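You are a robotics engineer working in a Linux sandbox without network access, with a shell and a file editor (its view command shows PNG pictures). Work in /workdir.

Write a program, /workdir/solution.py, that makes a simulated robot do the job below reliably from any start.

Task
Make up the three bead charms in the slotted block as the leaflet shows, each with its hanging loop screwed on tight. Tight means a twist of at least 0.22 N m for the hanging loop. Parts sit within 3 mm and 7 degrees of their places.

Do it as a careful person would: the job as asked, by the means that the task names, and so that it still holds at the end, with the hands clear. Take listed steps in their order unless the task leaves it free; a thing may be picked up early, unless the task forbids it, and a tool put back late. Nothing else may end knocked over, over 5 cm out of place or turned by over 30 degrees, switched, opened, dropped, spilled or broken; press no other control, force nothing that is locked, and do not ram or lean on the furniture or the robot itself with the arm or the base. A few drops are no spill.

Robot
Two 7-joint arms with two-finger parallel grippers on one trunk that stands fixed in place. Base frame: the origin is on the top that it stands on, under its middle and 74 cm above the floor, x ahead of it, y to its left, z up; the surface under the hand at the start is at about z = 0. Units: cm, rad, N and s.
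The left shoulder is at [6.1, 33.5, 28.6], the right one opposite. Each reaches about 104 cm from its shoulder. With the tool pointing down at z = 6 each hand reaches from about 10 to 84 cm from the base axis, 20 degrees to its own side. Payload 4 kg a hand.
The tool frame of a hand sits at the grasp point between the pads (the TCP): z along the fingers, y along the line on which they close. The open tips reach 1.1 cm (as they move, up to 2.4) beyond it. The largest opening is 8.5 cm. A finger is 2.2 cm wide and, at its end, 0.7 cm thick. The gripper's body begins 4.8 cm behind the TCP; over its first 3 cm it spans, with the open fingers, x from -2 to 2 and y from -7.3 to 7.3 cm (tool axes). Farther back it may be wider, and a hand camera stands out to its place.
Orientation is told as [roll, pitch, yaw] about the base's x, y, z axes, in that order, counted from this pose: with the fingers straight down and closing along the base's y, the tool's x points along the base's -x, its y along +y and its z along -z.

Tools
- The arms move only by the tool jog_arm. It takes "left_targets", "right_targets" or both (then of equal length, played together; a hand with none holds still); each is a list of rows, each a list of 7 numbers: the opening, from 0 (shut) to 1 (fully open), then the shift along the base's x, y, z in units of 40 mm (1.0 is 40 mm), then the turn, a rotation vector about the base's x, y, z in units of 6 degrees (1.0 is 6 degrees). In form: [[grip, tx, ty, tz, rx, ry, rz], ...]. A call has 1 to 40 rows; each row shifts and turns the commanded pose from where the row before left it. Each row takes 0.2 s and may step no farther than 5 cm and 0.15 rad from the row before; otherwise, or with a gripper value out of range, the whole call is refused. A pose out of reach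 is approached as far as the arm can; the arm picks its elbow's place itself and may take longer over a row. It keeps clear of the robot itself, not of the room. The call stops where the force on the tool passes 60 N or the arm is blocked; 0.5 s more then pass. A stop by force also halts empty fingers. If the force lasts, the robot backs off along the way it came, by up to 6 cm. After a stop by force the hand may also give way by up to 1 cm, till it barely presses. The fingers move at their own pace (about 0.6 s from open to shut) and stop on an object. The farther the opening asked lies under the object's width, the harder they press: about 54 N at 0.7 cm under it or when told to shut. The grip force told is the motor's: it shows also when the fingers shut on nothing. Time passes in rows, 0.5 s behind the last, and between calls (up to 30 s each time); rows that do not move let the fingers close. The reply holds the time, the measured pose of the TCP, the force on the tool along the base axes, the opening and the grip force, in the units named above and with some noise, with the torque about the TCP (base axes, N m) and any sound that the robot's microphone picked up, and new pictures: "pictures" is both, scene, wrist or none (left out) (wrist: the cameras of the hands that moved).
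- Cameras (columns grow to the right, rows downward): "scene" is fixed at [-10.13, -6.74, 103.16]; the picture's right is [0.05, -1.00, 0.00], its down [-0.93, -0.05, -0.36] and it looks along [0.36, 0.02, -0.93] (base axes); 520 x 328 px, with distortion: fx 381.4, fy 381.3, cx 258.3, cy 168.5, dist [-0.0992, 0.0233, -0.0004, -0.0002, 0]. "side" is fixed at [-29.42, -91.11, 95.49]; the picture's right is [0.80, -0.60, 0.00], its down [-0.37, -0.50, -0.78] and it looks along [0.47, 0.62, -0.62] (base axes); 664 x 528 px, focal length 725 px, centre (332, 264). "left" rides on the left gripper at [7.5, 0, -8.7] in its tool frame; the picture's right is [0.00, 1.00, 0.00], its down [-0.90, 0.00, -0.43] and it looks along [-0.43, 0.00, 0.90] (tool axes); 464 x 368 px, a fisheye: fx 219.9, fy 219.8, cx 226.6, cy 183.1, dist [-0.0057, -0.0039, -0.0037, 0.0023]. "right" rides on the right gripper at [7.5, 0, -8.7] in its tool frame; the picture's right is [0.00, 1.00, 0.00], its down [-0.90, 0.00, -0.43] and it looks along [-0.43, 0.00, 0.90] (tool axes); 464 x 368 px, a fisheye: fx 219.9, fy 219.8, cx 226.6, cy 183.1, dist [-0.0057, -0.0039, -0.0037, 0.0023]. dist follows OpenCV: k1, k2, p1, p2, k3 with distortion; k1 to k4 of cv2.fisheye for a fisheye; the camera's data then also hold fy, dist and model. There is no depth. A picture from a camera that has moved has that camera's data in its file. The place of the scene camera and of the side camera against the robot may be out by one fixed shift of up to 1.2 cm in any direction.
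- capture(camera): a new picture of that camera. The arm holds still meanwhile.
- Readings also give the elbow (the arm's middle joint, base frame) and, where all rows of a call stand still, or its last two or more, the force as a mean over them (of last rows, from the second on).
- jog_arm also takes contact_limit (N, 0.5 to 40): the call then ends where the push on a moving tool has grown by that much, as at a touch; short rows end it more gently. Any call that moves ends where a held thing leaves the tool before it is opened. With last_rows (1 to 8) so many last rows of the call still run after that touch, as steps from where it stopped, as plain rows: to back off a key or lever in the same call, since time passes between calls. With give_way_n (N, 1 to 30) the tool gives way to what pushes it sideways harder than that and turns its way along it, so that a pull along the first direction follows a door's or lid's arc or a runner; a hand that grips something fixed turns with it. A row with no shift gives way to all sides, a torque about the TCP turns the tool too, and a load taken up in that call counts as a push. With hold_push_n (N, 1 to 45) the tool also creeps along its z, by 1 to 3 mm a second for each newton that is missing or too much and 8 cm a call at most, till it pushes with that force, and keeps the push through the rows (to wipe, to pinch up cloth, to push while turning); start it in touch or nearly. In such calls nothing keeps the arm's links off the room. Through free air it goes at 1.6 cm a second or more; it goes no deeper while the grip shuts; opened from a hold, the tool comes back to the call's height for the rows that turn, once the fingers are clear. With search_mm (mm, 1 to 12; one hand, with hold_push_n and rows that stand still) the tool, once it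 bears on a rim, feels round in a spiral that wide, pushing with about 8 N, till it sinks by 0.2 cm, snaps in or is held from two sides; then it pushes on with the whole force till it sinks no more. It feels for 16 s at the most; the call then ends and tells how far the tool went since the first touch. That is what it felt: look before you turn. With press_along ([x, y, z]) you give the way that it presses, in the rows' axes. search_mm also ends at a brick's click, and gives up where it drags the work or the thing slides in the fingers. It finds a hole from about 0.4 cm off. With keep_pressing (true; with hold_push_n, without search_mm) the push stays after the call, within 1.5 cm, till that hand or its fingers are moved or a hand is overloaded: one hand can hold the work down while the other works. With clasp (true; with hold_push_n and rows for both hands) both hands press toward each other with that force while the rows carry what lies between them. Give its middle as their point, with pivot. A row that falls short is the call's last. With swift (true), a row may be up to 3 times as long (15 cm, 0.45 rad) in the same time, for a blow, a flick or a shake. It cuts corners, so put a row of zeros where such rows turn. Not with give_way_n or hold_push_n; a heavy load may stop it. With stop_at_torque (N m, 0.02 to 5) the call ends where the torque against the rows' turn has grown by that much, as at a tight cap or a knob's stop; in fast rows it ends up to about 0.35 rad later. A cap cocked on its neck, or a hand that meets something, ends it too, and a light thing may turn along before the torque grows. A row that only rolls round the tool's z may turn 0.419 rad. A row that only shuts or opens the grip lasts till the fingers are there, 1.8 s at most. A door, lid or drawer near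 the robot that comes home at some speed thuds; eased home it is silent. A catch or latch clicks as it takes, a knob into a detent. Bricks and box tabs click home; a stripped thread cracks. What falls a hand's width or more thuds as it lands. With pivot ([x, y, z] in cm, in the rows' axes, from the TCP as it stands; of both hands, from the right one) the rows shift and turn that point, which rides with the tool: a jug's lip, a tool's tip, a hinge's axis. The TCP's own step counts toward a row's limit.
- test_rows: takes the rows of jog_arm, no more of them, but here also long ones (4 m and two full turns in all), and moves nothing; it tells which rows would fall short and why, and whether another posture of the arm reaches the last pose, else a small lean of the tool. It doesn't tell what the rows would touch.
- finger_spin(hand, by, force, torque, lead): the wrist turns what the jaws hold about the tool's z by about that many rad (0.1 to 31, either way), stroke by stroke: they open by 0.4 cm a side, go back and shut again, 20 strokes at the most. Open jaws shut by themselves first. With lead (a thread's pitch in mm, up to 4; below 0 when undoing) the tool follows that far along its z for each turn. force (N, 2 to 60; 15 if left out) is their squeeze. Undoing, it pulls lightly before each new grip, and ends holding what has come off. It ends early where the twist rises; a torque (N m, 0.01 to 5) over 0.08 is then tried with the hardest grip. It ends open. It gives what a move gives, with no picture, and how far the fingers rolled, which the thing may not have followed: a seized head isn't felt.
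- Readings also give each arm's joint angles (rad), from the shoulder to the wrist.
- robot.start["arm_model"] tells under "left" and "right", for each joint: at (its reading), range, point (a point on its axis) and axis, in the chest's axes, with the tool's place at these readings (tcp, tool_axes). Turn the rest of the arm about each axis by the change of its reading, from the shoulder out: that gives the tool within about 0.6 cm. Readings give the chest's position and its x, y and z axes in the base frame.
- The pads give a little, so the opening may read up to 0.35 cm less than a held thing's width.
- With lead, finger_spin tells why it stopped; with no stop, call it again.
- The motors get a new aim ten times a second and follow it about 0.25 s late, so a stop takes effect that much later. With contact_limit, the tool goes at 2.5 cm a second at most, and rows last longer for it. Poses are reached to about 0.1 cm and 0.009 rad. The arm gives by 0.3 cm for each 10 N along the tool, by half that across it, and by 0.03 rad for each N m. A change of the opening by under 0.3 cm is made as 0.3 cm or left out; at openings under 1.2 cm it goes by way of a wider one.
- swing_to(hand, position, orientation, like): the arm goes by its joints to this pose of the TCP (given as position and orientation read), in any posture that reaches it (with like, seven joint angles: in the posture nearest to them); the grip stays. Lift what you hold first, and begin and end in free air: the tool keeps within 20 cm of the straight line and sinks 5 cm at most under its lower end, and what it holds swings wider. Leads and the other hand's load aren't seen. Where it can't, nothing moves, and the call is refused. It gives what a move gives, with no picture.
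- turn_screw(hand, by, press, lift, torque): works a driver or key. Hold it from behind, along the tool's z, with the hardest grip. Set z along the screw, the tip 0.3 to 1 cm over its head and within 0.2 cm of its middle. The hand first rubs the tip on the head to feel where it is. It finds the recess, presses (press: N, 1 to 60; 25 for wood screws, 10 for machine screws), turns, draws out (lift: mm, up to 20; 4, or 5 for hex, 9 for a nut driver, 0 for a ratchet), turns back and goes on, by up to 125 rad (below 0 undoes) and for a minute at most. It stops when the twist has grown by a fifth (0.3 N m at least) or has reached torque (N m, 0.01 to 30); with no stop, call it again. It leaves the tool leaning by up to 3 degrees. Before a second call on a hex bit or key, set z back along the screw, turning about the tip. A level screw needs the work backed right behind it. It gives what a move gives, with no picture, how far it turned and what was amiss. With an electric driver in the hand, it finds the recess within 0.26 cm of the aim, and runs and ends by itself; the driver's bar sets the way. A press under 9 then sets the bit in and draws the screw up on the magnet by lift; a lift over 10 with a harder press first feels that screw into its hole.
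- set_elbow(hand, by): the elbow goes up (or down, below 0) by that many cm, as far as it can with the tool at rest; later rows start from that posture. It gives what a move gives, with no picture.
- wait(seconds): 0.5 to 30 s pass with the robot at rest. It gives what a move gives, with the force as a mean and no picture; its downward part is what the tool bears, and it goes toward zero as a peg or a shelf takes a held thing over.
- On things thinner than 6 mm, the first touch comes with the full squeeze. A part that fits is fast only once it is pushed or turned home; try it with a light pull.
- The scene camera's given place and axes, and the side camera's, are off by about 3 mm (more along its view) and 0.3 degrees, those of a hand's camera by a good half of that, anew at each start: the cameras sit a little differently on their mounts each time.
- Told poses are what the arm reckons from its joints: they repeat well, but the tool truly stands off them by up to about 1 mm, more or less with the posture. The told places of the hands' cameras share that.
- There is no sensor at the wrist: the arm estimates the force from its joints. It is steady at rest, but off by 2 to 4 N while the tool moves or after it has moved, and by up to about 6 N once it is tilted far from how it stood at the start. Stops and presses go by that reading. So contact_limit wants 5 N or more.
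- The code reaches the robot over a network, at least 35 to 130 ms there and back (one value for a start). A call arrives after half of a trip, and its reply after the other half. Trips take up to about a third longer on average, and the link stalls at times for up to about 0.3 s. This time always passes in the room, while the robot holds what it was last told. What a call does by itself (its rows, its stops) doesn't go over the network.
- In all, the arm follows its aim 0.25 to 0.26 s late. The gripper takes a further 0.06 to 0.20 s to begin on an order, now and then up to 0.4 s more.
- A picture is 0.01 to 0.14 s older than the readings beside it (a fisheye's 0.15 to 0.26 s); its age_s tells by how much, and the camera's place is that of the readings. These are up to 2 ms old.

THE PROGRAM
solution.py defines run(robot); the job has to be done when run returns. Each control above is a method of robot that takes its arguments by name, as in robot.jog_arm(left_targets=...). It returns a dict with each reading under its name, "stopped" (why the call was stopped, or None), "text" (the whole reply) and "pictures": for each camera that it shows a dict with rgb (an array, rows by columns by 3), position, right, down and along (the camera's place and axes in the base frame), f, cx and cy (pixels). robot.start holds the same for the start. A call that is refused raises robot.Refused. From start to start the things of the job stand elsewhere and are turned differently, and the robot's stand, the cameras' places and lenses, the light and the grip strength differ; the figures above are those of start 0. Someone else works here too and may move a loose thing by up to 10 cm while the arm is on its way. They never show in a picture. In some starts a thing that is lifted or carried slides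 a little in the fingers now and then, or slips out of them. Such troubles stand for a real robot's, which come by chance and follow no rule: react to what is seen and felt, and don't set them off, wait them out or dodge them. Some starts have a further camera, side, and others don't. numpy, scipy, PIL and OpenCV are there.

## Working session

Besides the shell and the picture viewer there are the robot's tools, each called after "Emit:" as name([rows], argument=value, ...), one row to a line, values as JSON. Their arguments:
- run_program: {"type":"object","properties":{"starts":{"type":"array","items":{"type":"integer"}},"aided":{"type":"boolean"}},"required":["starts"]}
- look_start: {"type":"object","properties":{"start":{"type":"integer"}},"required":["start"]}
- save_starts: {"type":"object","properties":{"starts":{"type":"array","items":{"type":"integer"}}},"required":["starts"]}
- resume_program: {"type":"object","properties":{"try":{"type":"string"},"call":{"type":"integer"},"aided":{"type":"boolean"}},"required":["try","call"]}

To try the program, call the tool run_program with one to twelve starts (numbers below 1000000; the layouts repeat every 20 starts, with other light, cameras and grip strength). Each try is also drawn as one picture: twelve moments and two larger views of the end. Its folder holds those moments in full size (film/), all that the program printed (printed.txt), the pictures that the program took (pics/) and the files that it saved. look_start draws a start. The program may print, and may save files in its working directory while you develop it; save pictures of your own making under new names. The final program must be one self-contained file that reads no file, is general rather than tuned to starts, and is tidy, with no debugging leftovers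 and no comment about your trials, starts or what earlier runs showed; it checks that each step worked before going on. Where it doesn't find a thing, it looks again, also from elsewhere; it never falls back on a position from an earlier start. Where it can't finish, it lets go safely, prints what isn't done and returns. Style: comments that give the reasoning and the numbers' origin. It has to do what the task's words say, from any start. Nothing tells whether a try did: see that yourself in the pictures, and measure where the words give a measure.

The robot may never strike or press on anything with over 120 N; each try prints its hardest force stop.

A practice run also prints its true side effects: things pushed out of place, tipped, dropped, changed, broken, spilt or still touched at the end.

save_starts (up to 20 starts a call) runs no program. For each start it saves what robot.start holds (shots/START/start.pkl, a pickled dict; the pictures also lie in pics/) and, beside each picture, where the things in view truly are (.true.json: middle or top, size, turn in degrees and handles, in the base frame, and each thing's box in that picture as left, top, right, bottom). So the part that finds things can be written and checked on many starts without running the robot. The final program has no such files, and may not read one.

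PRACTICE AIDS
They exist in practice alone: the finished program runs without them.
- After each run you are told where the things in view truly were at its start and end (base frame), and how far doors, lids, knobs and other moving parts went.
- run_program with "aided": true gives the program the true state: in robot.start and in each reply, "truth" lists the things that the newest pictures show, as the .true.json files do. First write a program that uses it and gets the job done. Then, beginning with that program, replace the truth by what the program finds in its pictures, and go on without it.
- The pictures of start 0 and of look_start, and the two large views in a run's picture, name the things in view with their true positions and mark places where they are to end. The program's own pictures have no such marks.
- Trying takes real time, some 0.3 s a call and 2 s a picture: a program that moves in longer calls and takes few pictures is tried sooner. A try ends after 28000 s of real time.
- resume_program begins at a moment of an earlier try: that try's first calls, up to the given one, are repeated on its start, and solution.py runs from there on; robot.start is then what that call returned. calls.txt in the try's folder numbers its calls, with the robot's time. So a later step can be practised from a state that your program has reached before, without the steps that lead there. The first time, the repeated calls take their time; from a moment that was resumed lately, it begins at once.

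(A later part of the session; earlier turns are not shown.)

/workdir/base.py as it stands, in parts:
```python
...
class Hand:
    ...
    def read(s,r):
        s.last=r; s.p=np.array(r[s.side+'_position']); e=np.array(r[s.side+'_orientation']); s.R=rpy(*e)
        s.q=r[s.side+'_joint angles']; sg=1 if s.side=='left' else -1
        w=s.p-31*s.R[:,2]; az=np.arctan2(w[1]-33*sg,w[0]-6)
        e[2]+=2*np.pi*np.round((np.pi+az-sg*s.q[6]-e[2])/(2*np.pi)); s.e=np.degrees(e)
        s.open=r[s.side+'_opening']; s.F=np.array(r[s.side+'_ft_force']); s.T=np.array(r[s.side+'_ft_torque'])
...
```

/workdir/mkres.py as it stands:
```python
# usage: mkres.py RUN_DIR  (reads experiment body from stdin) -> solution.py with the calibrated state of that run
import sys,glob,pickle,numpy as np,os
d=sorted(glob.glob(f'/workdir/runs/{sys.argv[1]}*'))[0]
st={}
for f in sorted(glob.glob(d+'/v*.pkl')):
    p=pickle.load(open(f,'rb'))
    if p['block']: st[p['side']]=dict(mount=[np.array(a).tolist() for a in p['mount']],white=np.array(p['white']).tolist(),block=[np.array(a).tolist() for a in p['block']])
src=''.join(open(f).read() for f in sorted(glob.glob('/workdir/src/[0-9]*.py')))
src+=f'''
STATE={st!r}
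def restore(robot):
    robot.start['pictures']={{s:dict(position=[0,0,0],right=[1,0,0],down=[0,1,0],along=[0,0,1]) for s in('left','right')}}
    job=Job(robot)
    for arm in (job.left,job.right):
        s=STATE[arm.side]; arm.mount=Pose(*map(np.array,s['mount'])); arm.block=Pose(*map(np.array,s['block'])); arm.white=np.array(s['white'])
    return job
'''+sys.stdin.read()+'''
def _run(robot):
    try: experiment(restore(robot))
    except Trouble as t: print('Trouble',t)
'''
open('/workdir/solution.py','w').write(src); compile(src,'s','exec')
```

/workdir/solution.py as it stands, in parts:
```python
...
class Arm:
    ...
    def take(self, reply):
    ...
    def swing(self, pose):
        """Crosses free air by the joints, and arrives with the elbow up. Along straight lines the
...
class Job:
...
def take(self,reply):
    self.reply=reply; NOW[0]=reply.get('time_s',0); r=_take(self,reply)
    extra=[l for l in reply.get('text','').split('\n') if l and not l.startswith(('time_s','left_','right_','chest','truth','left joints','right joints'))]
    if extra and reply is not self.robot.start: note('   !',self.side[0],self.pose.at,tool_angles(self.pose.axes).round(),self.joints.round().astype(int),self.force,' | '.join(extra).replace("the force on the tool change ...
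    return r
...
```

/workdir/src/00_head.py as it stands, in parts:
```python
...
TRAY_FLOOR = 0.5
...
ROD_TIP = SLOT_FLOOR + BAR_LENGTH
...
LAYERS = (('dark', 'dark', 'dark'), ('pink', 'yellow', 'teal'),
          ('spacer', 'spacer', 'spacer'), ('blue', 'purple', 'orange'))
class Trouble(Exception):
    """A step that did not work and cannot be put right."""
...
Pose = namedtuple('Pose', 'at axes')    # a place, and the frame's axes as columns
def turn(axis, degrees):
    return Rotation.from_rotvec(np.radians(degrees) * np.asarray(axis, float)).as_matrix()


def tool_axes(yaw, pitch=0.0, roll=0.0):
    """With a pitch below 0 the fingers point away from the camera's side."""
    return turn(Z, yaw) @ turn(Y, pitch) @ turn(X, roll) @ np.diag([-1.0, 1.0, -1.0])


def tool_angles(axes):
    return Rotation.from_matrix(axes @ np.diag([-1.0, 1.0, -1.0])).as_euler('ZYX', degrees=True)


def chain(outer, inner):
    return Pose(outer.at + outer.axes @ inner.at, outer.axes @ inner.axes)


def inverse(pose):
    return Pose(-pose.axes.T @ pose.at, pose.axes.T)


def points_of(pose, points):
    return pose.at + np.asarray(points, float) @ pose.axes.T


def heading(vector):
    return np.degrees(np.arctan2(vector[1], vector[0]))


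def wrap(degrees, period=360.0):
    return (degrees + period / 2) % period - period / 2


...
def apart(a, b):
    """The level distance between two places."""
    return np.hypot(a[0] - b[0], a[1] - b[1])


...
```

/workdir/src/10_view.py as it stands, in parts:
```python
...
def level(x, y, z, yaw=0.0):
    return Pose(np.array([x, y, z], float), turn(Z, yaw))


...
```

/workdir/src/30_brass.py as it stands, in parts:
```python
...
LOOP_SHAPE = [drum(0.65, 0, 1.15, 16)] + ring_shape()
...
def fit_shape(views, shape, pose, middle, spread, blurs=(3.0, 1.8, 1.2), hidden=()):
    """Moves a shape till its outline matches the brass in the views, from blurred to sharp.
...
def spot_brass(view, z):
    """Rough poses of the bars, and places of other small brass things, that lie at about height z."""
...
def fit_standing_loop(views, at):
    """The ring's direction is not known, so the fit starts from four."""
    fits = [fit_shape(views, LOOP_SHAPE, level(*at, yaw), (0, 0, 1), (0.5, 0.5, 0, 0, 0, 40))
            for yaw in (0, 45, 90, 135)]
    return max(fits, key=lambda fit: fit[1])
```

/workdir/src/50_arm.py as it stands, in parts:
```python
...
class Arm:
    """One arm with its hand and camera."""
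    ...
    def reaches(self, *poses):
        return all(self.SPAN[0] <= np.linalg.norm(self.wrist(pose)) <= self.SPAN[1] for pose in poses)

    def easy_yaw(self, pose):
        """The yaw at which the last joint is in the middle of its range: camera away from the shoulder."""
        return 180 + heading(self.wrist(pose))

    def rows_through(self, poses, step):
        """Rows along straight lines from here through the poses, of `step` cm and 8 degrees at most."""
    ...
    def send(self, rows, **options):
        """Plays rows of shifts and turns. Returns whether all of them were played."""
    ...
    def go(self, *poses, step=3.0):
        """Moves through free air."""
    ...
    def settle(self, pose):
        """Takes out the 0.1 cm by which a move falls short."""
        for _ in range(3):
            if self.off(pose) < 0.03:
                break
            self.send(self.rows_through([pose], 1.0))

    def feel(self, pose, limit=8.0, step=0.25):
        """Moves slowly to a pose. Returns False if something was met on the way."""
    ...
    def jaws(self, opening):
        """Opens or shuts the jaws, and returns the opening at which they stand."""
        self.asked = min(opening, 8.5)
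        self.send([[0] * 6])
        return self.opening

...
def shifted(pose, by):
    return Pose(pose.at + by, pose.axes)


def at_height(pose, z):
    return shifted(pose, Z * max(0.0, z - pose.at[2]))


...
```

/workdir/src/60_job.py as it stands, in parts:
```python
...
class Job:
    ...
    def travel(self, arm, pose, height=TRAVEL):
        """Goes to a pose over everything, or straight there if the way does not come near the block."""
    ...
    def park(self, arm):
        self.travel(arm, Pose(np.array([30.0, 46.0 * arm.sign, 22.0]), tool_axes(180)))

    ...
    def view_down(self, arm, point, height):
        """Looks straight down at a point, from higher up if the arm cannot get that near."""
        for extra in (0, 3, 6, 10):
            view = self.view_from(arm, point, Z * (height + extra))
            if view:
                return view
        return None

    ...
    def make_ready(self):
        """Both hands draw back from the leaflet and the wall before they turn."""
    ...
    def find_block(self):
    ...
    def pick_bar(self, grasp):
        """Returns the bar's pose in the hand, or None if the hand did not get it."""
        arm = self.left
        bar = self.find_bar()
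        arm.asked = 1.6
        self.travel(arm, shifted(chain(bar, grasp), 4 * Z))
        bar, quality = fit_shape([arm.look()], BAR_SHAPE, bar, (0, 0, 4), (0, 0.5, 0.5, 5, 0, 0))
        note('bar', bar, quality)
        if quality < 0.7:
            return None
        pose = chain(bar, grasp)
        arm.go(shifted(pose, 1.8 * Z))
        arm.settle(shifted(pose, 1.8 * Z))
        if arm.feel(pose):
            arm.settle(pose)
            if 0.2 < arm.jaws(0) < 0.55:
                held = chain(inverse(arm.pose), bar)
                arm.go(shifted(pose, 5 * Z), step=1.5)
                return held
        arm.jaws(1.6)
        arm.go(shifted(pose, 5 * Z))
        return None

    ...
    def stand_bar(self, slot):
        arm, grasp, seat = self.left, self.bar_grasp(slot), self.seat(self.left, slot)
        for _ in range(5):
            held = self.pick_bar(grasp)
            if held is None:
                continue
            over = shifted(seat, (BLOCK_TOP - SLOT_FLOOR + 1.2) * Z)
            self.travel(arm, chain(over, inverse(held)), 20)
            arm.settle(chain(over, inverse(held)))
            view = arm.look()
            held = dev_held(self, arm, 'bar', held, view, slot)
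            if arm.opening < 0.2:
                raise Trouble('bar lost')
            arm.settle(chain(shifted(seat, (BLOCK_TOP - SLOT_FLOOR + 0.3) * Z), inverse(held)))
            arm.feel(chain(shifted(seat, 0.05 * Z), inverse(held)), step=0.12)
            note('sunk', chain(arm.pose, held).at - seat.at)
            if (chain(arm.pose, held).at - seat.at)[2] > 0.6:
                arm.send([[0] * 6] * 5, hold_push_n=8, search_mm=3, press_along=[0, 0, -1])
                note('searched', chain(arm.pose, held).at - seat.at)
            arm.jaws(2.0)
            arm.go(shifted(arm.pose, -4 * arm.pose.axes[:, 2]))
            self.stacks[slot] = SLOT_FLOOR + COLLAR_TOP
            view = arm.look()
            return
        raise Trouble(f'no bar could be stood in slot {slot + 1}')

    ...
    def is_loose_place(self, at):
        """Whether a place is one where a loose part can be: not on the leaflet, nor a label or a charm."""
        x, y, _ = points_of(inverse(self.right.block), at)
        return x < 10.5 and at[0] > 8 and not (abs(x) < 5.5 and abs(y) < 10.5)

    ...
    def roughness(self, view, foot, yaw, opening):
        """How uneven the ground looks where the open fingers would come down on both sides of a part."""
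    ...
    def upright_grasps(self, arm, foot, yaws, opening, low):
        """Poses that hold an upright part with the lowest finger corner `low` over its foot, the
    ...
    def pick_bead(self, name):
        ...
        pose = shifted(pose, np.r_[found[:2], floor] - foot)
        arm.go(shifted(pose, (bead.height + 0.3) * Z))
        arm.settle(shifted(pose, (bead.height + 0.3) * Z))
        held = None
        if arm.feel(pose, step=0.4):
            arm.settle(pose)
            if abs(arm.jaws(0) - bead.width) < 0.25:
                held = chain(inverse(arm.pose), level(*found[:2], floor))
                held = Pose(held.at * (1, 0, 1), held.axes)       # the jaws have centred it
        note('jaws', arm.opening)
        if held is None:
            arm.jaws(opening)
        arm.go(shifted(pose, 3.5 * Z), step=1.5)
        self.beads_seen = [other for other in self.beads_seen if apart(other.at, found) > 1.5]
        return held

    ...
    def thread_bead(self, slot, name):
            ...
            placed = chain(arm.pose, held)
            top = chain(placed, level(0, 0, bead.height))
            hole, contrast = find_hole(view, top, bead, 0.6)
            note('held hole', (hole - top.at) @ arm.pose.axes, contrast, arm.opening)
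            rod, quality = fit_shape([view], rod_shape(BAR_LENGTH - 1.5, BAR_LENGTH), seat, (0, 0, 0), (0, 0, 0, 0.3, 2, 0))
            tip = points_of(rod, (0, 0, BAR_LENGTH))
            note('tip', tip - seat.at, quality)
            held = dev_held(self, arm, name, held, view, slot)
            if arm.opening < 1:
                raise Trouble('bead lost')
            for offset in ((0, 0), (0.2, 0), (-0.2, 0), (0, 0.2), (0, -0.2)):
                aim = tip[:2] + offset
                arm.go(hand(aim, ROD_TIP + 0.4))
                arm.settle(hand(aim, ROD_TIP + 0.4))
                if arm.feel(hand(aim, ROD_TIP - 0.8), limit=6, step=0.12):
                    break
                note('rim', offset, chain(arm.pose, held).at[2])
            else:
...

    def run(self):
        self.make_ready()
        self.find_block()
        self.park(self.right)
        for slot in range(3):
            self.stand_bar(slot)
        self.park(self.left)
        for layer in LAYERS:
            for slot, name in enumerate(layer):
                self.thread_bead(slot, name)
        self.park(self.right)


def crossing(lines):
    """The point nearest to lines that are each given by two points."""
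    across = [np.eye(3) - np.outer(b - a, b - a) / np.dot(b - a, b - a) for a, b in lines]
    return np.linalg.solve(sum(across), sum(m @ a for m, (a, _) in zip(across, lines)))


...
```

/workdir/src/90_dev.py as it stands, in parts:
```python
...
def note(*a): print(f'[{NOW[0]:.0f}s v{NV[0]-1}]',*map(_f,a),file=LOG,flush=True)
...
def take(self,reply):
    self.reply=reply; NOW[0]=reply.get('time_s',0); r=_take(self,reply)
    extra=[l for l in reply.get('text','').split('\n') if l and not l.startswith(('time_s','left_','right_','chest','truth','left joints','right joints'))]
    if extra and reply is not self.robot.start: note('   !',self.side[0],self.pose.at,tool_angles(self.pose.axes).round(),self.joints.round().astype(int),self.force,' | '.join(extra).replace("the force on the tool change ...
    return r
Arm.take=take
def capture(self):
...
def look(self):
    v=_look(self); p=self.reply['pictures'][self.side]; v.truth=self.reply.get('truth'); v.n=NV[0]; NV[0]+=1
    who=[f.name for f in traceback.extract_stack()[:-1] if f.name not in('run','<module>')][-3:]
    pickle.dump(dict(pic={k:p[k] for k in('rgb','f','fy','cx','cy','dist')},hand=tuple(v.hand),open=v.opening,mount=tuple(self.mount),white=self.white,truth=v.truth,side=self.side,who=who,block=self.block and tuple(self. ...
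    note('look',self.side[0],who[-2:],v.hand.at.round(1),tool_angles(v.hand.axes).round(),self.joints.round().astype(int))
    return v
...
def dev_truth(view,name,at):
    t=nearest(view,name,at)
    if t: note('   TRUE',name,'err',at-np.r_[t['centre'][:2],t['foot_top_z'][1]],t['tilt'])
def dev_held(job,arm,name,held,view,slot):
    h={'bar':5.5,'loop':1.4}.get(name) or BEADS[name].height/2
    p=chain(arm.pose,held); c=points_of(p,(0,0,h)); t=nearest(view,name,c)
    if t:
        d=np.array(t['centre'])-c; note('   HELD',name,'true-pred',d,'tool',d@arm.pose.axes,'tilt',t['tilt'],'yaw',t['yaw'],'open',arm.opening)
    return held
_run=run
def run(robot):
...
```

```bash
cd /workdir && python3 - <<'EOF'
s=open('src/60_job.py').read()
new='''    # ---- loops

    def find_loop(self):
        """Returns a close view from above and the place of the loop's foot."""
        arm = self.left
        for x, y in ((-6, 26), (-6, 38), (-10, 14), (0, 50)):
            wide = self.view_down(arm, points_of(arm.block, (x, y, 0)), 22)
            places = [place for place in (spot_brass(wide, 1.3)[1] if wide else []) if self.is_loose_place(place)]
            for place in sorted(places, key=lambda place: place[1]):
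                view = self.view_down(arm, place, 15)
                if view:
                    loop, quality = fit_standing_loop([view], (*place[:2], TRAY_FLOOR))
                    note('loop', loop, quality)
                    if quality > 0.8:
                        return [wide, view], loop.at
        raise Trouble('no loose loop was found')

    def loop_grasp(self, view, foot, yaws):
        arm = self.left
        options = [(abs(pitch) + 0.08 * abs(wrap(yaw - arm.easy_yaw(pose)))
                    + 300 * max(0.0, self.roughness(view, foot, yaw, 2.4) - 0.15), pose)
                   for yaw, pitch, pose in self.upright_grasps(arm, foot, yaws, 2.4, 0.3)
                   if abs(wrap(yaw - arm.easy_yaw(pose))) < 140]
        if not options:
            raise Trouble('a loop is out of reach')
        return min(options, key=lambda option: option[0])[1]

    def pick_loop(self):
        arm = self.left
        (wide, above), foot = self.find_loop()
        arm.asked = 2.4
        self.travel(arm, shifted(self.loop_grasp(above, foot, range(0, 360, 15)), 4 * Z))
        near = arm.look()
        loop, quality = max((fit_shape([above, near], LOOP_SHAPE, level(*foot, yaw), (0, 0, 1), (0.5, 0.5, 0.3, 0, 0, 40))
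                             for yaw in (0, 45, 90, 135)), key=lambda fit: fit[1])
        note('loop', loop, quality)
        dev_truth(near, 'loop', loop.at + 2.8 * Z)
        if quality < 0.8:
            return None
        loop = Pose(np.r_[loop.at[:2], min((0.0, TRAY_FLOOR), key=lambda z: abs(z + 0.1 - loop.at[2]))], loop.axes)
        ring = heading(loop.axes[:, 0])
        pose = self.loop_grasp(above, loop.at, [ring + half + off for half in (0, 180) for off in range(-40, 41, 10)])
        arm.go(shifted(pose, 3.2 * Z))
        arm.settle(shifted(pose, 3.2 * Z))
        arm.look()
        held = None
        if arm.feel(pose, step=0.4):
            arm.settle(pose)
            if 1.15 < arm.jaws(0) < 1.75:
                held = chain(inverse(arm.pose), loop)
                held = Pose(held.at * (1, 0, 1), held.axes)
                arm.look()
        note('jaws', arm.opening)
        if held is None:
            arm.jaws(2.4)
        arm.go(shifted(pose, 3.5 * Z), step=1.5)
        return held

    def set_loop(self, slot):
        arm, seat = self.left, self.seat(self.left, slot)
        for _ in range(5):
            held = self.pick_loop()
            if held is None:
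                continue
            options = [turn(Z, heading(seat.axes[:, 0]) + yaw) for yaw in (90, 270)]

            def hand(at, z):
                return chain(Pose(np.r_[at[:2], z], axes), inverse(held))

            for axes in sorted(options, key=lambda axes: abs(wrap(tool_angles(axes @ held.axes.T)[0] - 135))):
                if arm.reaches(hand(seat.at, ROD_TIP - 0.5)):
                    break
            else:
                raise Trouble('cannot work over the rod')
            self.travel(arm, hand(seat.at, ROD_TIP + 1.2), 19)
            view = arm.look()
            dev_held(self, arm, 'loop', held, view, slot)
            if arm.opening < 1:
                note('LOST loop')
                continue
            for offset in ((0, 0), (0.25, 0), (-0.25, 0), (0, 0.25), (0, -0.25), (0.25, 0.25), (-0.25, 0.25), (0.25, -0.25), (-0.25, -0.25)):
                aim = seat.at[:2] + offset
                arm.go(hand(aim, ROD_TIP + 0.4))
                arm.settle(hand(aim, ROD_TIP + 0.4))
                arm.send(arm.rows_through([hand(aim, ROD_TIP - 0.8)], 0.08), contact_limit=6)
                sunk = ROD_TIP - chain(arm.pose, held).at[2]
                note('sunk', offset, sunk)
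                if 0.13 < sunk < 0.4:
                    break
            else:
                raise Trouble('loop not set')
            arm.look()
            arm.go(shifted(arm.pose, 0.6 * Z), step=0.4)
            arm.look()
            arm.feel(hand(seat.at, ROD_TIP - 0.2), step=0.2)
            arm.jaws(2.4)
            arm.go(shifted(arm.pose, 3.2 * Z))
            arm.look()
            return heading(axes[:, 0])
        raise Trouble(f'no loop could be set on bar {slot + 1}')

    def screw_loop(self, slot, ring):
        arm, seat = self.left, self.seat(self.left, slot)
        turned = 0.0

        def hand(yaw):
            return Pose(np.r_[seat.at[:2], ROD_TIP + 3.55 - 0.07 * turned / 360], tool_axes(yaw))

        def roll(degrees, pace, **options):
            count = int(np.ceil(abs(degrees) / pace))
            shift = (hand(0).at - arm.pose.at) / 4 / count
            tilt = np.degrees(np.cross(arm.pose.axes[:, 2], -Z)) / 6 / count
            before = arm.joints[6], tool_angles(arm.pose.axes)[0]
            arm.send([[*shift, tilt[0], tilt[1], degrees / 6 / count]] * count, **options)
            return wrap(tool_angles(arm.pose.axes)[0] - before[1] - degrees) + degrees

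        easy = arm.easy_yaw(hand(0))
        yaw = easy + wrap(ring - easy, 180)
        arm.go(shifted(hand(yaw), 2 * Z))
        arm.go(hand(yaw))
        while turned < 2160 + 200:
            shut = arm.jaws(0)
            note('ring', shut, turned, yaw, arm.joints[6])
            if not 0.25 < shut < 0.6:
                raise Trouble('ring not gripped')
            stroke = min(yaw - (easy - 90), 2160 - 30 - turned)
            if stroke > 1:
                rolled = roll(-stroke, 22, stop_at_torque=0.6)
                turned, yaw = turned - rolled, yaw + rolled
            if turned > 2160 - 35:
                while yaw > easy - 130 and arm.opening < shut + 0.08:
                    rolled = roll(-3, 3)
                    turned, yaw = turned - rolled, yaw + rolled
                    note('  slow', turned, arm.opening, arm.torque[2])
            if arm.opening >= shut + 0.08:
                twists = []
                for _ in range(5):
                    arm.send([[0] * 6])
                    twists.append(arm.torque[2])
                arm.jaws(2.4)
                for _ in range(5):
                    arm.send([[0] * 6])
                    twists.append(arm.torque[2])
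                note('tight', turned, np.array(twists))
                arm.go(shifted(arm.pose, 3 * Z))
                arm.look()
                return
            arm.jaws(2.4)
            yaw += roll(180, 23.5)
        raise Trouble('loop does not come tight')

    def attempt(self, arm, step, *arguments):
        try:
            return step(*arguments)
        except (Trouble, self.robot.Refused) as trouble:
            note('TROUBLE', step.__name__, arguments, trouble)
            print('TROUBLE', step.__name__, arguments, trouble)
            arm.go(at_height(arm.pose, 20))
            if arm.asked == 0 and arm.opening > 0.2:
                self.travel(arm, Pose(np.array([40.0, 58.0 * arm.sign, 6.0]), tool_axes(180)))
            arm.jaws(4)

    def run(self):
        self.make_ready()
        self.find_block()
        self.park(self.right)
        for slot in range(3):
            self.attempt(self.left, self.stand_bar, slot)
        self.park(self.left)
        for layer in LAYERS:
            for slot, name in enumerate(layer):
                if self.stacks[slot]:
                    self.attempt(self.right, self.thread_bead, slot, name)
        self.park(self.right)
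        for slot in range(3):
            if self.stacks[slot]:
                ring = self.attempt(self.left, self.set_loop, slot)
                if ring is not None:
                    self.attempt(self.left, self.screw_loop, slot, ring)
        self.park(self.left)


def crossing'''
a=s.index('    def run(self):'); b=s.index('def crossing')
s=s[:a]+new+s[b+len('def crossing'):]
s=s.replace("""            if arm.opening < 0.2:
                raise Trouble('bar lost')""","""            if arm.opening < 0.2:
                note('LOST bar')
                continue""").replace("""            if arm.opening < 1:
                raise Trouble('bead lost')""","""            if arm.opening < 0.5:
                note('LOST bead')
                continue""")
s=s.replace("""                held = chain(inverse(arm.pose), bar)
                arm.go(""","""                held = chain(inverse(arm.pose), bar)
                arm.look()
                arm.go(""").replace("""                held = Pose(held.at * (1, 0, 1), held.axes)       # the jaws have centred it
""","""                held = Pose(held.at * (1, 0, 1), held.axes)       # the jaws have centred it
                arm.look()
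""")
open('src/60_job.py','w').write(s)
s=open('src/90_dev.py').read()
s=s.replace("""    return r
Arm.take=take""","""    track(self,reply)
    return r
def track(arm,reply):
    t=reply.get('truth')
    if getattr(arm,'asked',1)!=0 or not t: arm.tracked=None; return
    if arm.opening<0.2 and not getattr(arm,'tracked',None): return
    def local(x): return points_of(inverse(arm.pose),np.array(x['centre'],float))
    old=getattr(arm,'tracked',None)
    c=[x for x in t if not old or x['name']==old[0]]
    if not c: return
    x=min(c,key=lambda x:np.linalg.norm(local(x)-(old[1] if old else (0,0,1.8))))
    d=local(x)
    if not old:
        if np.linalg.norm(d-(0,0,1.8))<2.5: arm.tracked=(x['name'],d)
    elif np.linalg.norm(d-old[1])>0.2:
        note('   SLID',x['name'],d-old[1],'tilt',x['tilt'],'yaw',x['yaw'],'at',x['centre'],'open',arm.opening,'tcp',arm.pose.at,tool_angles(arm.pose.axes).round()); arm.tracked=(x['name'],d) if np.linalg.norm(d)<5 else None
Arm.take=take""")
open('src/90_dev.py','w').write(s)
EOF
cat > x3.py <<'EOF'
def experiment(job):
    job.stacks=[11.1]*3
    for slot in range(3):
        ring=job.set_loop(slot); job.screw_loop(slot,ring)
    job.park(job.left)
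EOF
python3 mkres.py 017 < x3.py
```

```text
(no output)
```

Emit:
resume_program(try="017_start4", call=572, aided=true)

```text
start 4: the program ran to its end; ended at 1255 s after 314 calls; force stops 0; side effects: charm loop is still touched; picture: runs/020_start4/film.png
truly, at the start (base frame, cm): charm bar middle [29.7, 44.0, 2.2], turned -87.0 degrees; dark wooden bead middle [26.7, -12.6, 1.2], turned 160.0 degrees; confetti bead middle [21.2, -7.8, 1.8], turned -180.0 degrees; spacer disc middle [32.2, -17.4, 1.0], turned -160.0 degrees; confetti bead middle [22.3, -33.8, 1.3], turned 161.0 degrees; charm bar middle [30.1, 38.2, 2.2], turned -87.0 degrees; dark wooden bead middle [22.8, -16.7, 1.2], turned 169.0 degrees; confetti bead middle [32.2, -12.6, 1.8], turned -130.0 degrees; spacer disc middle [26.7, -7.8, 1.0], turned -110.0 degrees; confetti bead middle [26.7, -22.2, 1.8], turned -90.0 degrees; charm bar middle [30.4, 32.4, 2.2], turned -87.0 degrees; dark wooden bead middle [32.2, -22.2, 1.2], turned -100.0 degrees; confetti bead middle [26.7, -17.4, 1.8], turned -80.0 degrees; spacer disc middle [21.2, -12.6, 1.0], turned -60.0 degrees; confetti bead middle [32.2, -7.8, 1.8], turned -40.0 degrees; hanging loop middle [21.1, 43.5, 1.9], turned -62.0 degrees
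truly, at the end (base frame, cm): charm bar middle [27.9, 4.3, 6.3], turned -90.0 degrees; dark wooden bead middle [27.5, 10.9, 4.5], turned 158.0 degrees; confetti bead middle [27.7, 17.5, 6.4], turned 101.0 degrees; spacer disc middle [28.0, 4.2, 8.1], turned -147.0 degrees; confetti bead middle [27.7, 17.5, 9.8], turned -153.0 degrees; dark wooden bead middle [27.8, 4.4, 4.5], turned 167.0 degrees; confetti bead middle [27.3, 10.9, 6.4], turned -127.0 degrees; spacer disc middle [27.7, 17.5, 8.1], turned -110.0 degrees; confetti bead middle [27.1, 10.9, 9.8], turned -75.0 degrees; charm bar middle [27.7, 17.6, 6.3], turned -90.0 degrees; dark wooden bead middle [27.7, 17.5, 4.5], turned -72.0 degrees; confetti bead middle [27.9, 4.3, 6.4], turned -67.0 degrees; spacer disc middle [27.2, 10.9, 8.1], turned -79.0 degrees; confetti bead middle [28.0, 4.1, 9.8], turned -57.0 degrees; hanging loop middle [28.0, 4.0, 12.6], turned -142.0 degrees; hanging loop middle [27.0, 11.0, 12.6], turned 45.0 degrees
Traceback (most recent call last):
  File "solution.py", line 1260, in run
    try: _run(robot)
         ~~~~^^^^^^^
  File "solution.py", line 1278, in _run
    try: experiment(restore(robot))
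         ~~~~~~~~~~^^^^^^^^^^^^^^^^
  File "solution.py", line 1274, in experiment
    ring=job.set_loop(slot); job.screw_loop(slot,ring)
                             ~~~~~~~~~~~~~~^^^^^^^^^^^
  File "solution.py", line 1157, in screw_loop
    yaw += roll(180, 23.5)
           ~~~~^^^^^^^^^^^
  File "solution.py", line 1122, in roll
    arm.send([[*shift, tilt[0], tilt[1], degrees / 6 / count]] * count, **options)
    ~~~~~~~~^^^^^^^^^^^^^^^^^^^^^^^^^^^^^^^^^^^^^^^^^^^^^^^^^^^^^^^^^^^^^^^^^^^^^^
  File "solution.py", line 554, in send
    reply = self.take(self.robot.jog_arm(**{self.side + '_targets': targets}, pictures='none', **options))
                      ~~~~~~~~~~~~~~~~~~^^^^^^^^^^^^^^^^^^^^^^^^^^^^^^^^^^^^^^^^^^^^^^^^^^^^^^^^^^^^^^^^^
Refused: row 1 steps farther than a row can; nothing moved
sim 1255.1 real 1190 views 29
```

```bash
cd /workdir; grep -v -e ' look ' -e swing -e '   ->' -e CONTACT runs/020_start4/log.txt | cut -c1-200
```

```text
[794s v1] loop <[21.76 31.89  0.5 ] z[0.0, 0.0, 1.0] h56.7> 0.96
[806s v2] loop <[21.76 31.88  0.59] z[0.0, 0.0, 1.0] h-186.0> 0.96
[806s v2]    TRUE loop err [  0.66 -11.62   0.09] 0
[818s v4] jaws 1.40
[825s v5]    HELD loop true-pred [ -6.62  26.03 -12.58] tool [-21.6    1.94  20.24] tilt 0 yaw -62.00 open 1.40
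[826s v5]    SLID hanging loop [-21.82   1.87  19.36] tilt 0 yaw -62.00 at [21.1, 43.5, 1.9] open 1.40 tcp [27.75 17.11 15.13] [100. -18.   0.]
[831s v5] sunk (0, 0) 0.20
[842s v8] ring 0.41 0.00 89.88 55.69
[847s v8] ring 0.41 35.70 234.51 -39.59
[856s v8] ring 0.41 216.02 234.62 -48.41
[864s v8] ring 0.41 396.62 234.45 -41.83
[872s v8] ring 0.41 577.11 234.39 -47.33
[881s v8] ring 0.41 757.32 234.51 -41.48
[889s v8] ring 0.41 937.64 234.39 -47.61
[898s v8] ring 0.41 1118.25 234.10 -42.51
[906s v8] ring 0.41 1298.17 234.51 -43.32
[914s v8] ring 0.43 1478.49 234.51 -46.98
[923s v8] ring 0.43 1659.09 234.16 -47.78
[935s v8] tight 1838.44 [0.09 0.1  0.1  0.1  0.1  0.06 0.06 0.06 0.06 0.06]
[961s v11] loop <[21.41 37.72  0.5 ] z[0.0, 0.0, 1.0] h54.6> 0.96
[973s v12] loop <[21.4  37.72  0.57] z[0.0, 0.0, 1.0] h-219.3> 0.95
[973s v12]    TRUE loop err [-0.1   0.02  0.07] 0
[984s v14] jaws 1.35
[992s v15]    HELD loop true-pred [ -6.63  32.5  -12.51] tool [-23.91 -15.86  20.82] tilt 0 yaw -62.00 open 1.35
[993s v15]    SLID hanging loop [-24.04 -16.05  20.24] tilt 0 yaw -62.00 at [21.1, 43.5, 1.9] open 1.35 tcp [27.96 10.54 15.14] [130. -18.  -0.]
[998s v15] sunk (0, 0) 0.21
[1008s v18] ring 0.41 0.00 89.88 41.20
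[1015s v18] ring 0.41 45.21 224.94 -34.78
[1022s v18] ring 0.41 225.41 224.94 -29.68
[1030s v18] ring 0.41 406.36 224.19 -33.80
[1038s v18] ring 0.41 585.94 224.82 -28.99
[1045s v18] ring 0.41 766.43 224.54 -32.72
[1053s v18] ring 0.41 946.64 224.48 -27.67
[1061s v18] ring 0.41 1126.73 224.71 -42.69
[1068s v18] ring 0.41 1307.22 224.08 -48.87
[1076s v18] ring 0.41 1486.80 224.71 -63.03
[1084s v18] ring 0.41 1667.00 224.31 -57.41
[1092s v18] ring 0.41 1846.81 223.79 -58.21
[1104s v18] tight 2025.41 [-0.15 -0.15 -0.15 -0.14 -0.15 -0.18 -0.17 -0.16 -0.17 -0.17]
[1120s v21] loop <[21.09 43.57  0.5 ] z[0.0, 0.0, 1.0] h49.9> 0.97
[1130s v22] loop <[21.08 43.57  0.64] z[0.0, 0.0, 1.0] h-248.8> 0.96
[1130s v22]    TRUE loop err [-0.02  0.07  0.14] 0
[1140s v24] jaws 1.40
[1151s v25]    HELD loop true-pred [ 0.01  0.13 -0.  ] tool [-0.1   0.07  0.03] tilt 1 yaw 97.00 open 1.40
[1156s v25] sunk (0, 0) 0.19
[1167s v28] ring 0.41 0.00 89.88 41.60
[1173s v28] ring 0.41 53.11 216.80 -35.92
[1181s v28] ring 0.41 232.57 217.20 -32.60
[1189s v28] ring 0.41 412.49 217.32 -29.11
[1196s v28] ring 0.41 592.70 217.20 -33.92
[1204s v28] ring 0.41 772.91 216.92 -30.08
[1212s v28] ring 0.41 952.71 217.37 -29.68
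[1219s v28] ring 0.43 1133.20 217.20 -49.27
[1227s v28] ring 0.43 1313.52 217.26 -45.21
[1235s v28] ring 0.43 1493.90 217.32 -41.48
[1243s v28] ring 0.49 1674.28 217.32 -37.59
[1250s v28] ring 0.51 1854.54 217.66 -42.51
```

```bash
cd /workdir && cat > x4.py <<'EOF'
def _run(robot):
    job=Job(robot); job.make_ready(); arm=job.left
    def show(s): print(s,round(NOW[0],1),arm.pose.at.round(2),tool_angles(arm.pose.axes).round(1),arm.joints.round(1))
    home=Pose(np.array([27.7,11,20.]),tool_axes(225))
    for pace in (8,12,15,22.5):
        arm.swing(home); arm.settle(home); show(f'pace {pace}')
        n=round(180/pace)
        for k in range(2):
            arm.send([[0,0,0,0,0,-180/6/n]]*n); show(' fwd')
            arm.send([[0,0,0,0,0,180/6/n]]*n); show(' back')
    arm.swing(home); show('home')
    for k in range(4): arm.send([[0]*6]); show('still')
    for k in range(4): arm.send([[0.025,0,0,0,0,0]]); show('+1mm')
    arm.asked=0; arm.send([[0]*6]); show('shut')
    arm.asked=2.4; arm.send([[0]*6]); show('open')
    arm.asked=1.8; arm.send([[0]*6]); show('open')
    arm.take(robot.finger_spin(hand='left',by=3.14,force=15)); show('spin')
EOF
cat src/[0-9]*.py x4.py > solution.py
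```

```text
(no output)
```

Emit:
run_program(starts=[0], aided=true)

```text
start 0: the program ran to its end; ended at 115 s after 51 calls; force stops 0; side effects: none; picture: runs/021_start0/film.png
truly, at the start (base frame, cm): charm bar middle [32.0, 32.3, 2.2], turned -89.0 degrees; dark wooden bead middle [26.7, -22.6, 1.2], turned 160.0 degrees; confetti bead middle [21.2, -17.8, 1.8], turned -180.0 degrees; spacer disc middle [32.2, -27.4, 1.0], turned -160.0 degrees; confetti bead middle [21.2, -32.2, 1.8], turned -140.0 degrees; charm bar middle [32.0, 26.4, 2.2], turned -89.0 degrees; dark wooden bead middle [21.2, -27.4, 1.2], turned -150.0 degrees; confetti bead middle [32.2, -22.6, 1.8], turned -130.0 degrees; spacer disc middle [26.7, -17.8, 1.0], turned -110.0 degrees; confetti bead middle [26.7, -32.2, 1.8], turned -90.0 degrees; charm bar middle [32.1, 20.6, 2.2], turned -89.0 degrees; dark wooden bead middle [32.2, -32.2, 1.2], turned -100.0 degrees; confetti bead middle [26.7, -27.4, 1.8], turned -80.0 degrees; spacer disc middle [21.2, -22.6, 1.0], turned -60.0 degrees; confetti bead middle [32.2, -17.8, 1.8], turned -40.0 degrees; hanging loop middle [23.3, 32.1, 1.9], turned -64.0 degrees
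truly, at the end (base frame, cm): charm bar middle [32.0, 32.3, 2.2], turned -89.0 degrees; dark wooden bead middle [26.7, -22.6, 1.2], turned 160.0 degrees; confetti bead middle [21.2, -17.8, 1.8], turned -180.0 degrees; spacer disc middle [32.2, -27.4, 1.0], turned -160.0 degrees; confetti bead middle [21.2, -32.2, 1.8], turned -140.0 degrees; charm bar middle [32.0, 26.4, 2.2], turned -89.0 degrees; dark wooden bead middle [21.2, -27.4, 1.2], turned -150.0 degrees; confetti bead middle [32.2, -22.6, 1.8], turned -130.0 degrees; spacer disc middle [26.7, -17.8, 1.0], turned -110.0 degrees; confetti bead middle [26.7, -32.2, 1.8], turned -90.0 degrees; charm bar middle [32.1, 20.6, 2.2], turned -89.0 degrees; dark wooden bead middle [32.2, -32.2, 1.2], turned -100.0 degrees; confetti bead middle [26.7, -27.4, 1.8], turned -80.0 degrees; spacer disc middle [21.2, -22.6, 1.0], turned -60.0 degrees; confetti bead middle [32.2, -17.8, 1.8], turned -40.0 degrees; hanging loop middle [23.3, 32.1, 1.9], turned -64.0 degrees
  0. ] [ 41.    8.5  -4.3 119.3   0.5  52.2 -90.6]
 fwd 66.4 [27.68 10.98 20.  ] [44.7 -0.3 -0.1] [  7.1  12.7 -45.  118.4  11.6  53.1  76.8]
 back 70.2 [27.69 10.95 19.96] [-135.    -0.1   -0.1] [ 41.6   8.5  -4.  119.3   0.7  52.2 -90.9]
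pace 15 73.5 [27.7  10.99 20.04] [-135.     0.3    0.3] [ 41.8   8.2  -4.1 119.6   1.1  51.9 -91.6]
 fwd 76.7 [27.7 10.9 20. ] [44.8  0.5  0.2] [-14.2  36.8 -88.7 117.7  39.9  67.1  43.2]
 back 79.8 [27.68 10.95 20.05] [-135.     0.3    0. ] [ 47.6   8.2   2.4 119.5   0.   52.4 -90.3]
 fwd 83.0 [27.72 10.92 20.05] [44.6  0.4 -0.1] [-14.4  33.7 -85.9 117.8  37.4  64.7  46.7]
 back 86.1 [27.72 10.96 20.07] [-134.7    0.2    0.1] [ 50.2   8.1   5.4 119.6  -0.7  52.2 -89.7]
pace 22.5 89.5 [27.64 11.01 20.01] [-135.     0.1    0.3] [ 45.2   8.   -0.1 119.8   0.2  51.8 -90.4]
 fwd 92.5 [27.7  11.01 19.93] [44.8  0.5  0. ] [-13.8  42.6 -94.1 118.1  44.8  72.   36.6]
 back 95.6 [27.66 11.02 20.01] [-135.     0.1    0.1] [ 46.5   8.2   1.4 119.7  -0.1  52.1 -90.1]
 fwd 98.6 [27.64 11.01 19.92] [44.5  0.3  0. ] [-13.5  42.9 -94.4 118.1  45.2  72.4  36.2]
 back 101.7 [27.64 11.08 19.97] [-135.1    0.3    0. ] [ 50.7   8.1   5.9 119.9  -0.6  52.1 -89.4]
home 102.8 [27.66 10.96 19.94] [-135.3    0.4    0. ] [ 45.2   8.4  -0.5 119.5   0.5  52.1 -90.7]
still 103.5 [27.65 10.97 19.94] [-135.3    0.3    0. ] [ 45.2   8.3  -0.4 119.6   0.5  52.1 -90.6]
still 104.3 [27.65 10.96 19.94] [-135.3    0.3    0. ] [ 45.2   8.3  -0.4 119.6   0.5  52.1 -90.6]
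still 105.1 [27.65 10.97 19.94] [-135.3    0.3    0. ] [ 45.2   8.3  -0.4 119.6   0.5  52.1 -90.6]
still 105.9 [27.65 10.97 19.94] [-135.3    0.3    0. ] [ 45.2   8.3  -0.4 119.6   0.5  52.1 -90.6]
+1mm 106.8 [27.78 11.01 19.98] [-134.8    0.     0.2] [ 44.8   8.2  -0.3 119.7   0.1  51.9 -90.4]
+1mm 107.6 [27.87 11.01 20.01] [-134.9    0.1    0.1] [ 44.8   8.3  -0.2 119.4   0.2  52.1 -90.2]
+1mm 108.4 [27.97 11.01 19.98] [-135.     0.1    0.1] [ 44.7   8.4  -0.2 119.3   0.2  52.1 -90. ]
+1mm 109.2 [28.09 11.02 19.97] [-135.     0.1    0.1] [ 44.6   8.5  -0.1 119.2   0.2  52.1 -89.9]
shut 110.5 [28.09 11.02 19.96] [-135.     0.1    0.1] [ 44.6   8.5  -0.1 119.2   0.2  52.1 -89.9]
open 111.7 [28.09 11.01 19.96] [-134.9    0.1    0.1] [ 44.6   8.5  -0.1 119.2   0.2  52.1 -89.9]
open 112.7 [28.09 11.01 19.96] [-134.9    0.1    0.1] [ 44.6   8.5  -0.1 119.2   0.2  52.1 -89.9]
spin 115.1 [28.09 11.01 19.96] [-135.     0.1    0.1] [ 44.6   8.5  -0.1 119.2   0.2  52.1 -89.9]
sim 115.1 real 69 views 0
```

```bash
cd /workdir && head -12 runs/021_start0/printed.txt
```

```text
pace 8 32.3 [27.66 11.   20.01] [-135.     0.1    0.4] [ 41.4   8.2  -4.3 119.7   0.9  51.8 -91.2]
 fwd 37.3 [27.7  11.07 20.02] [44.7  0.   0.5] [ 23.8  10.  -24.4 118.5   5.1  53.   84.4]
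 back 42.3 [27.72 11.   20.01] [-134.8   -0.2    0.3] [ 42.7   8.1  -2.5 119.7   0.2  51.8 -90.5]
 fwd 47.3 [27.76 11.08 20.03] [44.9  0.1  0.1] [ 24.3   9.7 -23.5 118.7   4.7  52.6  84.7]
 back 52.3 [27.71 11.07 20.01] [-134.9   -0.2    0.5] [ 42.8   8.   -2.2 119.8   0.1  51.7 -90.1]
pace 12 55.4 [27.72 10.95 19.95] [-134.8   -0.2   -0.2] [ 43.    8.6  -2.3 119.3   0.2  52.3 -90.6]
 fwd 59.0 [27.74 10.96 19.98] [44.8  0.  -0.3] [  6.3  12.6 -45.4 118.6  11.3  52.7  77.4]
 back 62.8 [27.73 10.97 19.99] [-135.    -0.3    0. ] [ 41.    8.5  -4.3 119.3   0.5  52.2 -90.6]
 fwd 66.4 [27.68 10.98 20.  ] [44.7 -0.3 -0.1] [  7.1  12.7 -45.  118.4  11.6  53.1  76.8]
 back 70.2 [27.69 10.95 19.96] [-135.    -0.1   -0.1] [ 41.6   8.5  -4.  119.3   0.7  52.2 -90.9]
pace 15 73.5 [27.7  10.99 20.04] [-135.     0.3    0.3] [ 41.8   8.2  -4.1 119.6   1.1  51.9 -91.6]
 fwd 76.7 [27.7 10.9 20. ] [44.8  0.5  0.2] [-14.2  36.8 -88.7 117.7  39.9  67.1  43.2]
```

```bash
cd /workdir && python3 - <<'EOF'
s=open('src/60_job.py').read()
a=s.index('    def screw_loop'); b=s.index('    def attempt')
s=s[:a]+'''    def screw_loop(self, slot, ring):
        arm, seat = self.left, self.seat(self.left, slot)
        turned = 0.0

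        def roll(degrees, pace, **options):
            count, before = int(np.ceil(abs(degrees) / pace)), tool_angles(arm.pose.axes)[0]
            arm.send([[0, 0, 0, 0, 0, degrees / 6 / count]] * count, **options)
            dev_screw(arm, seat, 'roll')
            return wrap(tool_angles(arm.pose.axes)[0] - before - degrees) + degrees

        place = np.r_[seat.at[:2], ROD_TIP + 3.5]
        easy = arm.easy_yaw(Pose(place, tool_axes(0)))
        yaw = easy + wrap(ring - easy, 180)
        arm.go(Pose(place + 2 * Z, tool_axes(yaw)))
        arm.go(Pose(place, tool_axes(yaw)))
        arm.settle(Pose(place, tool_axes(yaw)))
        while turned < 2160 + 200:
            shut = arm.jaws(0)
            dev_screw(arm, seat, f'shut {turned:.0f}')
            if not 0.25 < shut < 0.6:
                raise Trouble('ring not gripped')
            stroke = min(yaw - (easy - 80), 2160 - 30 - turned)
            if stroke > 1:
                rolled = roll(-stroke, 9, stop_at_torque=0.6)
                turned, yaw = turned - rolled, yaw + rolled
            if turned > 2160 - 35:
                while yaw > easy - 130 and arm.opening < shut + 0.08:
                    rolled = roll(-3, 3)
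                    turned, yaw = turned - rolled, yaw + rolled
            if arm.opening >= shut + 0.08:
                arm.jaws(2.6)
                dev_screw(arm, seat, f'tight {turned:.0f}')
                arm.go(shifted(arm.pose, 3 * Z))
                arm.look()
                return
            arm.jaws(2.6)
            yaw += roll(180, 12)
        raise Trouble('loop does not come tight')

'''+s[b:]
open('src/60_job.py','w').write(s)
s=open('src/90_dev.py').read()
s=s.replace("_run=run","""def dev_screw(arm,seat,what):
    t=[(x['name'][:4],(np.array(x['centre'])-seat.at*(1,1,0)).round(1).tolist(),x['yaw'],x['tilt']) for x in arm.reply.get('truth') or [] if apart(x['centre'],seat.at)<2 and ('loop' in x['name'] or 'bar' in x['name'])]
    note(f'  {time.time()-T0:.0f}r',what,arm.pose.at-seat.at*(1,1,0),tool_angles(arm.pose.axes).round(1),'q3',round(arm.joints[2]),'q7',round(arm.joints[6]),'o',arm.opening,'Tz',arm.torque[2],arm.force,t)
_run=run""")
s=s.replace("    c=[x for x in t if not old or x['name']==old[0]]\n","    c=[x for x in t if not old or x['name']==old[0]]\n    if old and 'loop' in old[0]: c=[x for x in c if np.linalg.norm(local(x))<5]\n")
open('src/90_dev.py','w').write(s)
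s=open('src/60_job.py').read()
s=s.replace("key=lambda place: place[1]):\n                view = self.view_down(arm, place, 15)","key=lambda place: -place[1]):\n                view = self.view_down(arm, place, 15)")
open('src/60_job.py','w').write(s)
EOF
cat > x3.py <<'EOF'
def experiment(job):
    job.stacks=[11.1]*3
    for slot in (2,):
        ring=job.set_loop(slot); job.screw_loop(slot,ring)
EOF
python3 mkres.py 017 < x3.py
```

```text
(no output)
```

Emit:
resume_program(try="017_start4", call=572, aided=true)

```text
start 4: the program ran to its end; ended at 983 s after 119 calls; force stops 0; side effects: none; picture: runs/022_start4/film.png
truly, at the start (base frame, cm): charm bar middle [29.7, 44.0, 2.2], turned -87.0 degrees; dark wooden bead middle [26.7, -12.6, 1.2], turned 160.0 degrees; confetti bead middle [21.2, -7.8, 1.8], turned -180.0 degrees; spacer disc middle [32.2, -17.4, 1.0], turned -160.0 degrees; confetti bead middle [22.3, -33.8, 1.3], turned 161.0 degrees; charm bar middle [30.1, 38.2, 2.2], turned -87.0 degrees; dark wooden bead middle [22.8, -16.7, 1.2], turned 169.0 degrees; confetti bead middle [32.2, -12.6, 1.8], turned -130.0 degrees; spacer disc middle [26.7, -7.8, 1.0], turned -110.0 degrees; confetti bead middle [26.7, -22.2, 1.8], turned -90.0 degrees; charm bar middle [30.4, 32.4, 2.2], turned -87.0 degrees; dark wooden bead middle [32.2, -22.2, 1.2], turned -100.0 degrees; confetti bead middle [26.7, -17.4, 1.8], turned -80.0 degrees; spacer disc middle [21.2, -12.6, 1.0], turned -60.0 degrees; confetti bead middle [32.2, -7.8, 1.8], turned -40.0 degrees; hanging loop middle [21.1, 43.5, 1.9], turned -62.0 degrees
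truly, at the end (base frame, cm): charm bar middle [27.7, 4.5, 6.3], turned -93.0 degrees; dark wooden bead middle [27.7, 11.0, 4.5], turned 162.0 degrees; confetti bead middle [27.7, 17.5, 6.4], turned 102.0 degrees; spacer disc middle [27.7, 4.5, 8.1], turned -158.0 degrees; confetti bead middle [27.7, 17.5, 9.8], turned -153.0 degrees; charm bar middle [27.7, 11.1, 6.3], turned -90.0 degrees; dark wooden bead middle [27.7, 4.5, 4.5], turned 168.0 degrees; confetti bead middle [27.7, 11.0, 6.4], turned -125.0 degrees; spacer disc middle [27.8, 17.6, 8.1], turned -109.0 degrees; confetti bead middle [27.6, 11.0, 9.8], turned -77.0 degrees; confetti bead middle [27.6, 4.5, 6.4], turned -72.0 degrees; spacer disc middle [27.7, 11.0, 8.1], turned -77.0 degrees; confetti bead middle [27.7, 4.5, 9.8], turned -60.0 degrees; hanging loop middle [27.7, 4.6, 12.6], turned 92.0 degrees; hanging loop middle [21.5, 37.7, 1.9], turned -37.0 degrees; hanging loop middle [21.8, 31.8, 1.9], turned -12.0 degrees
sim 982.9 real 528 views 10
```

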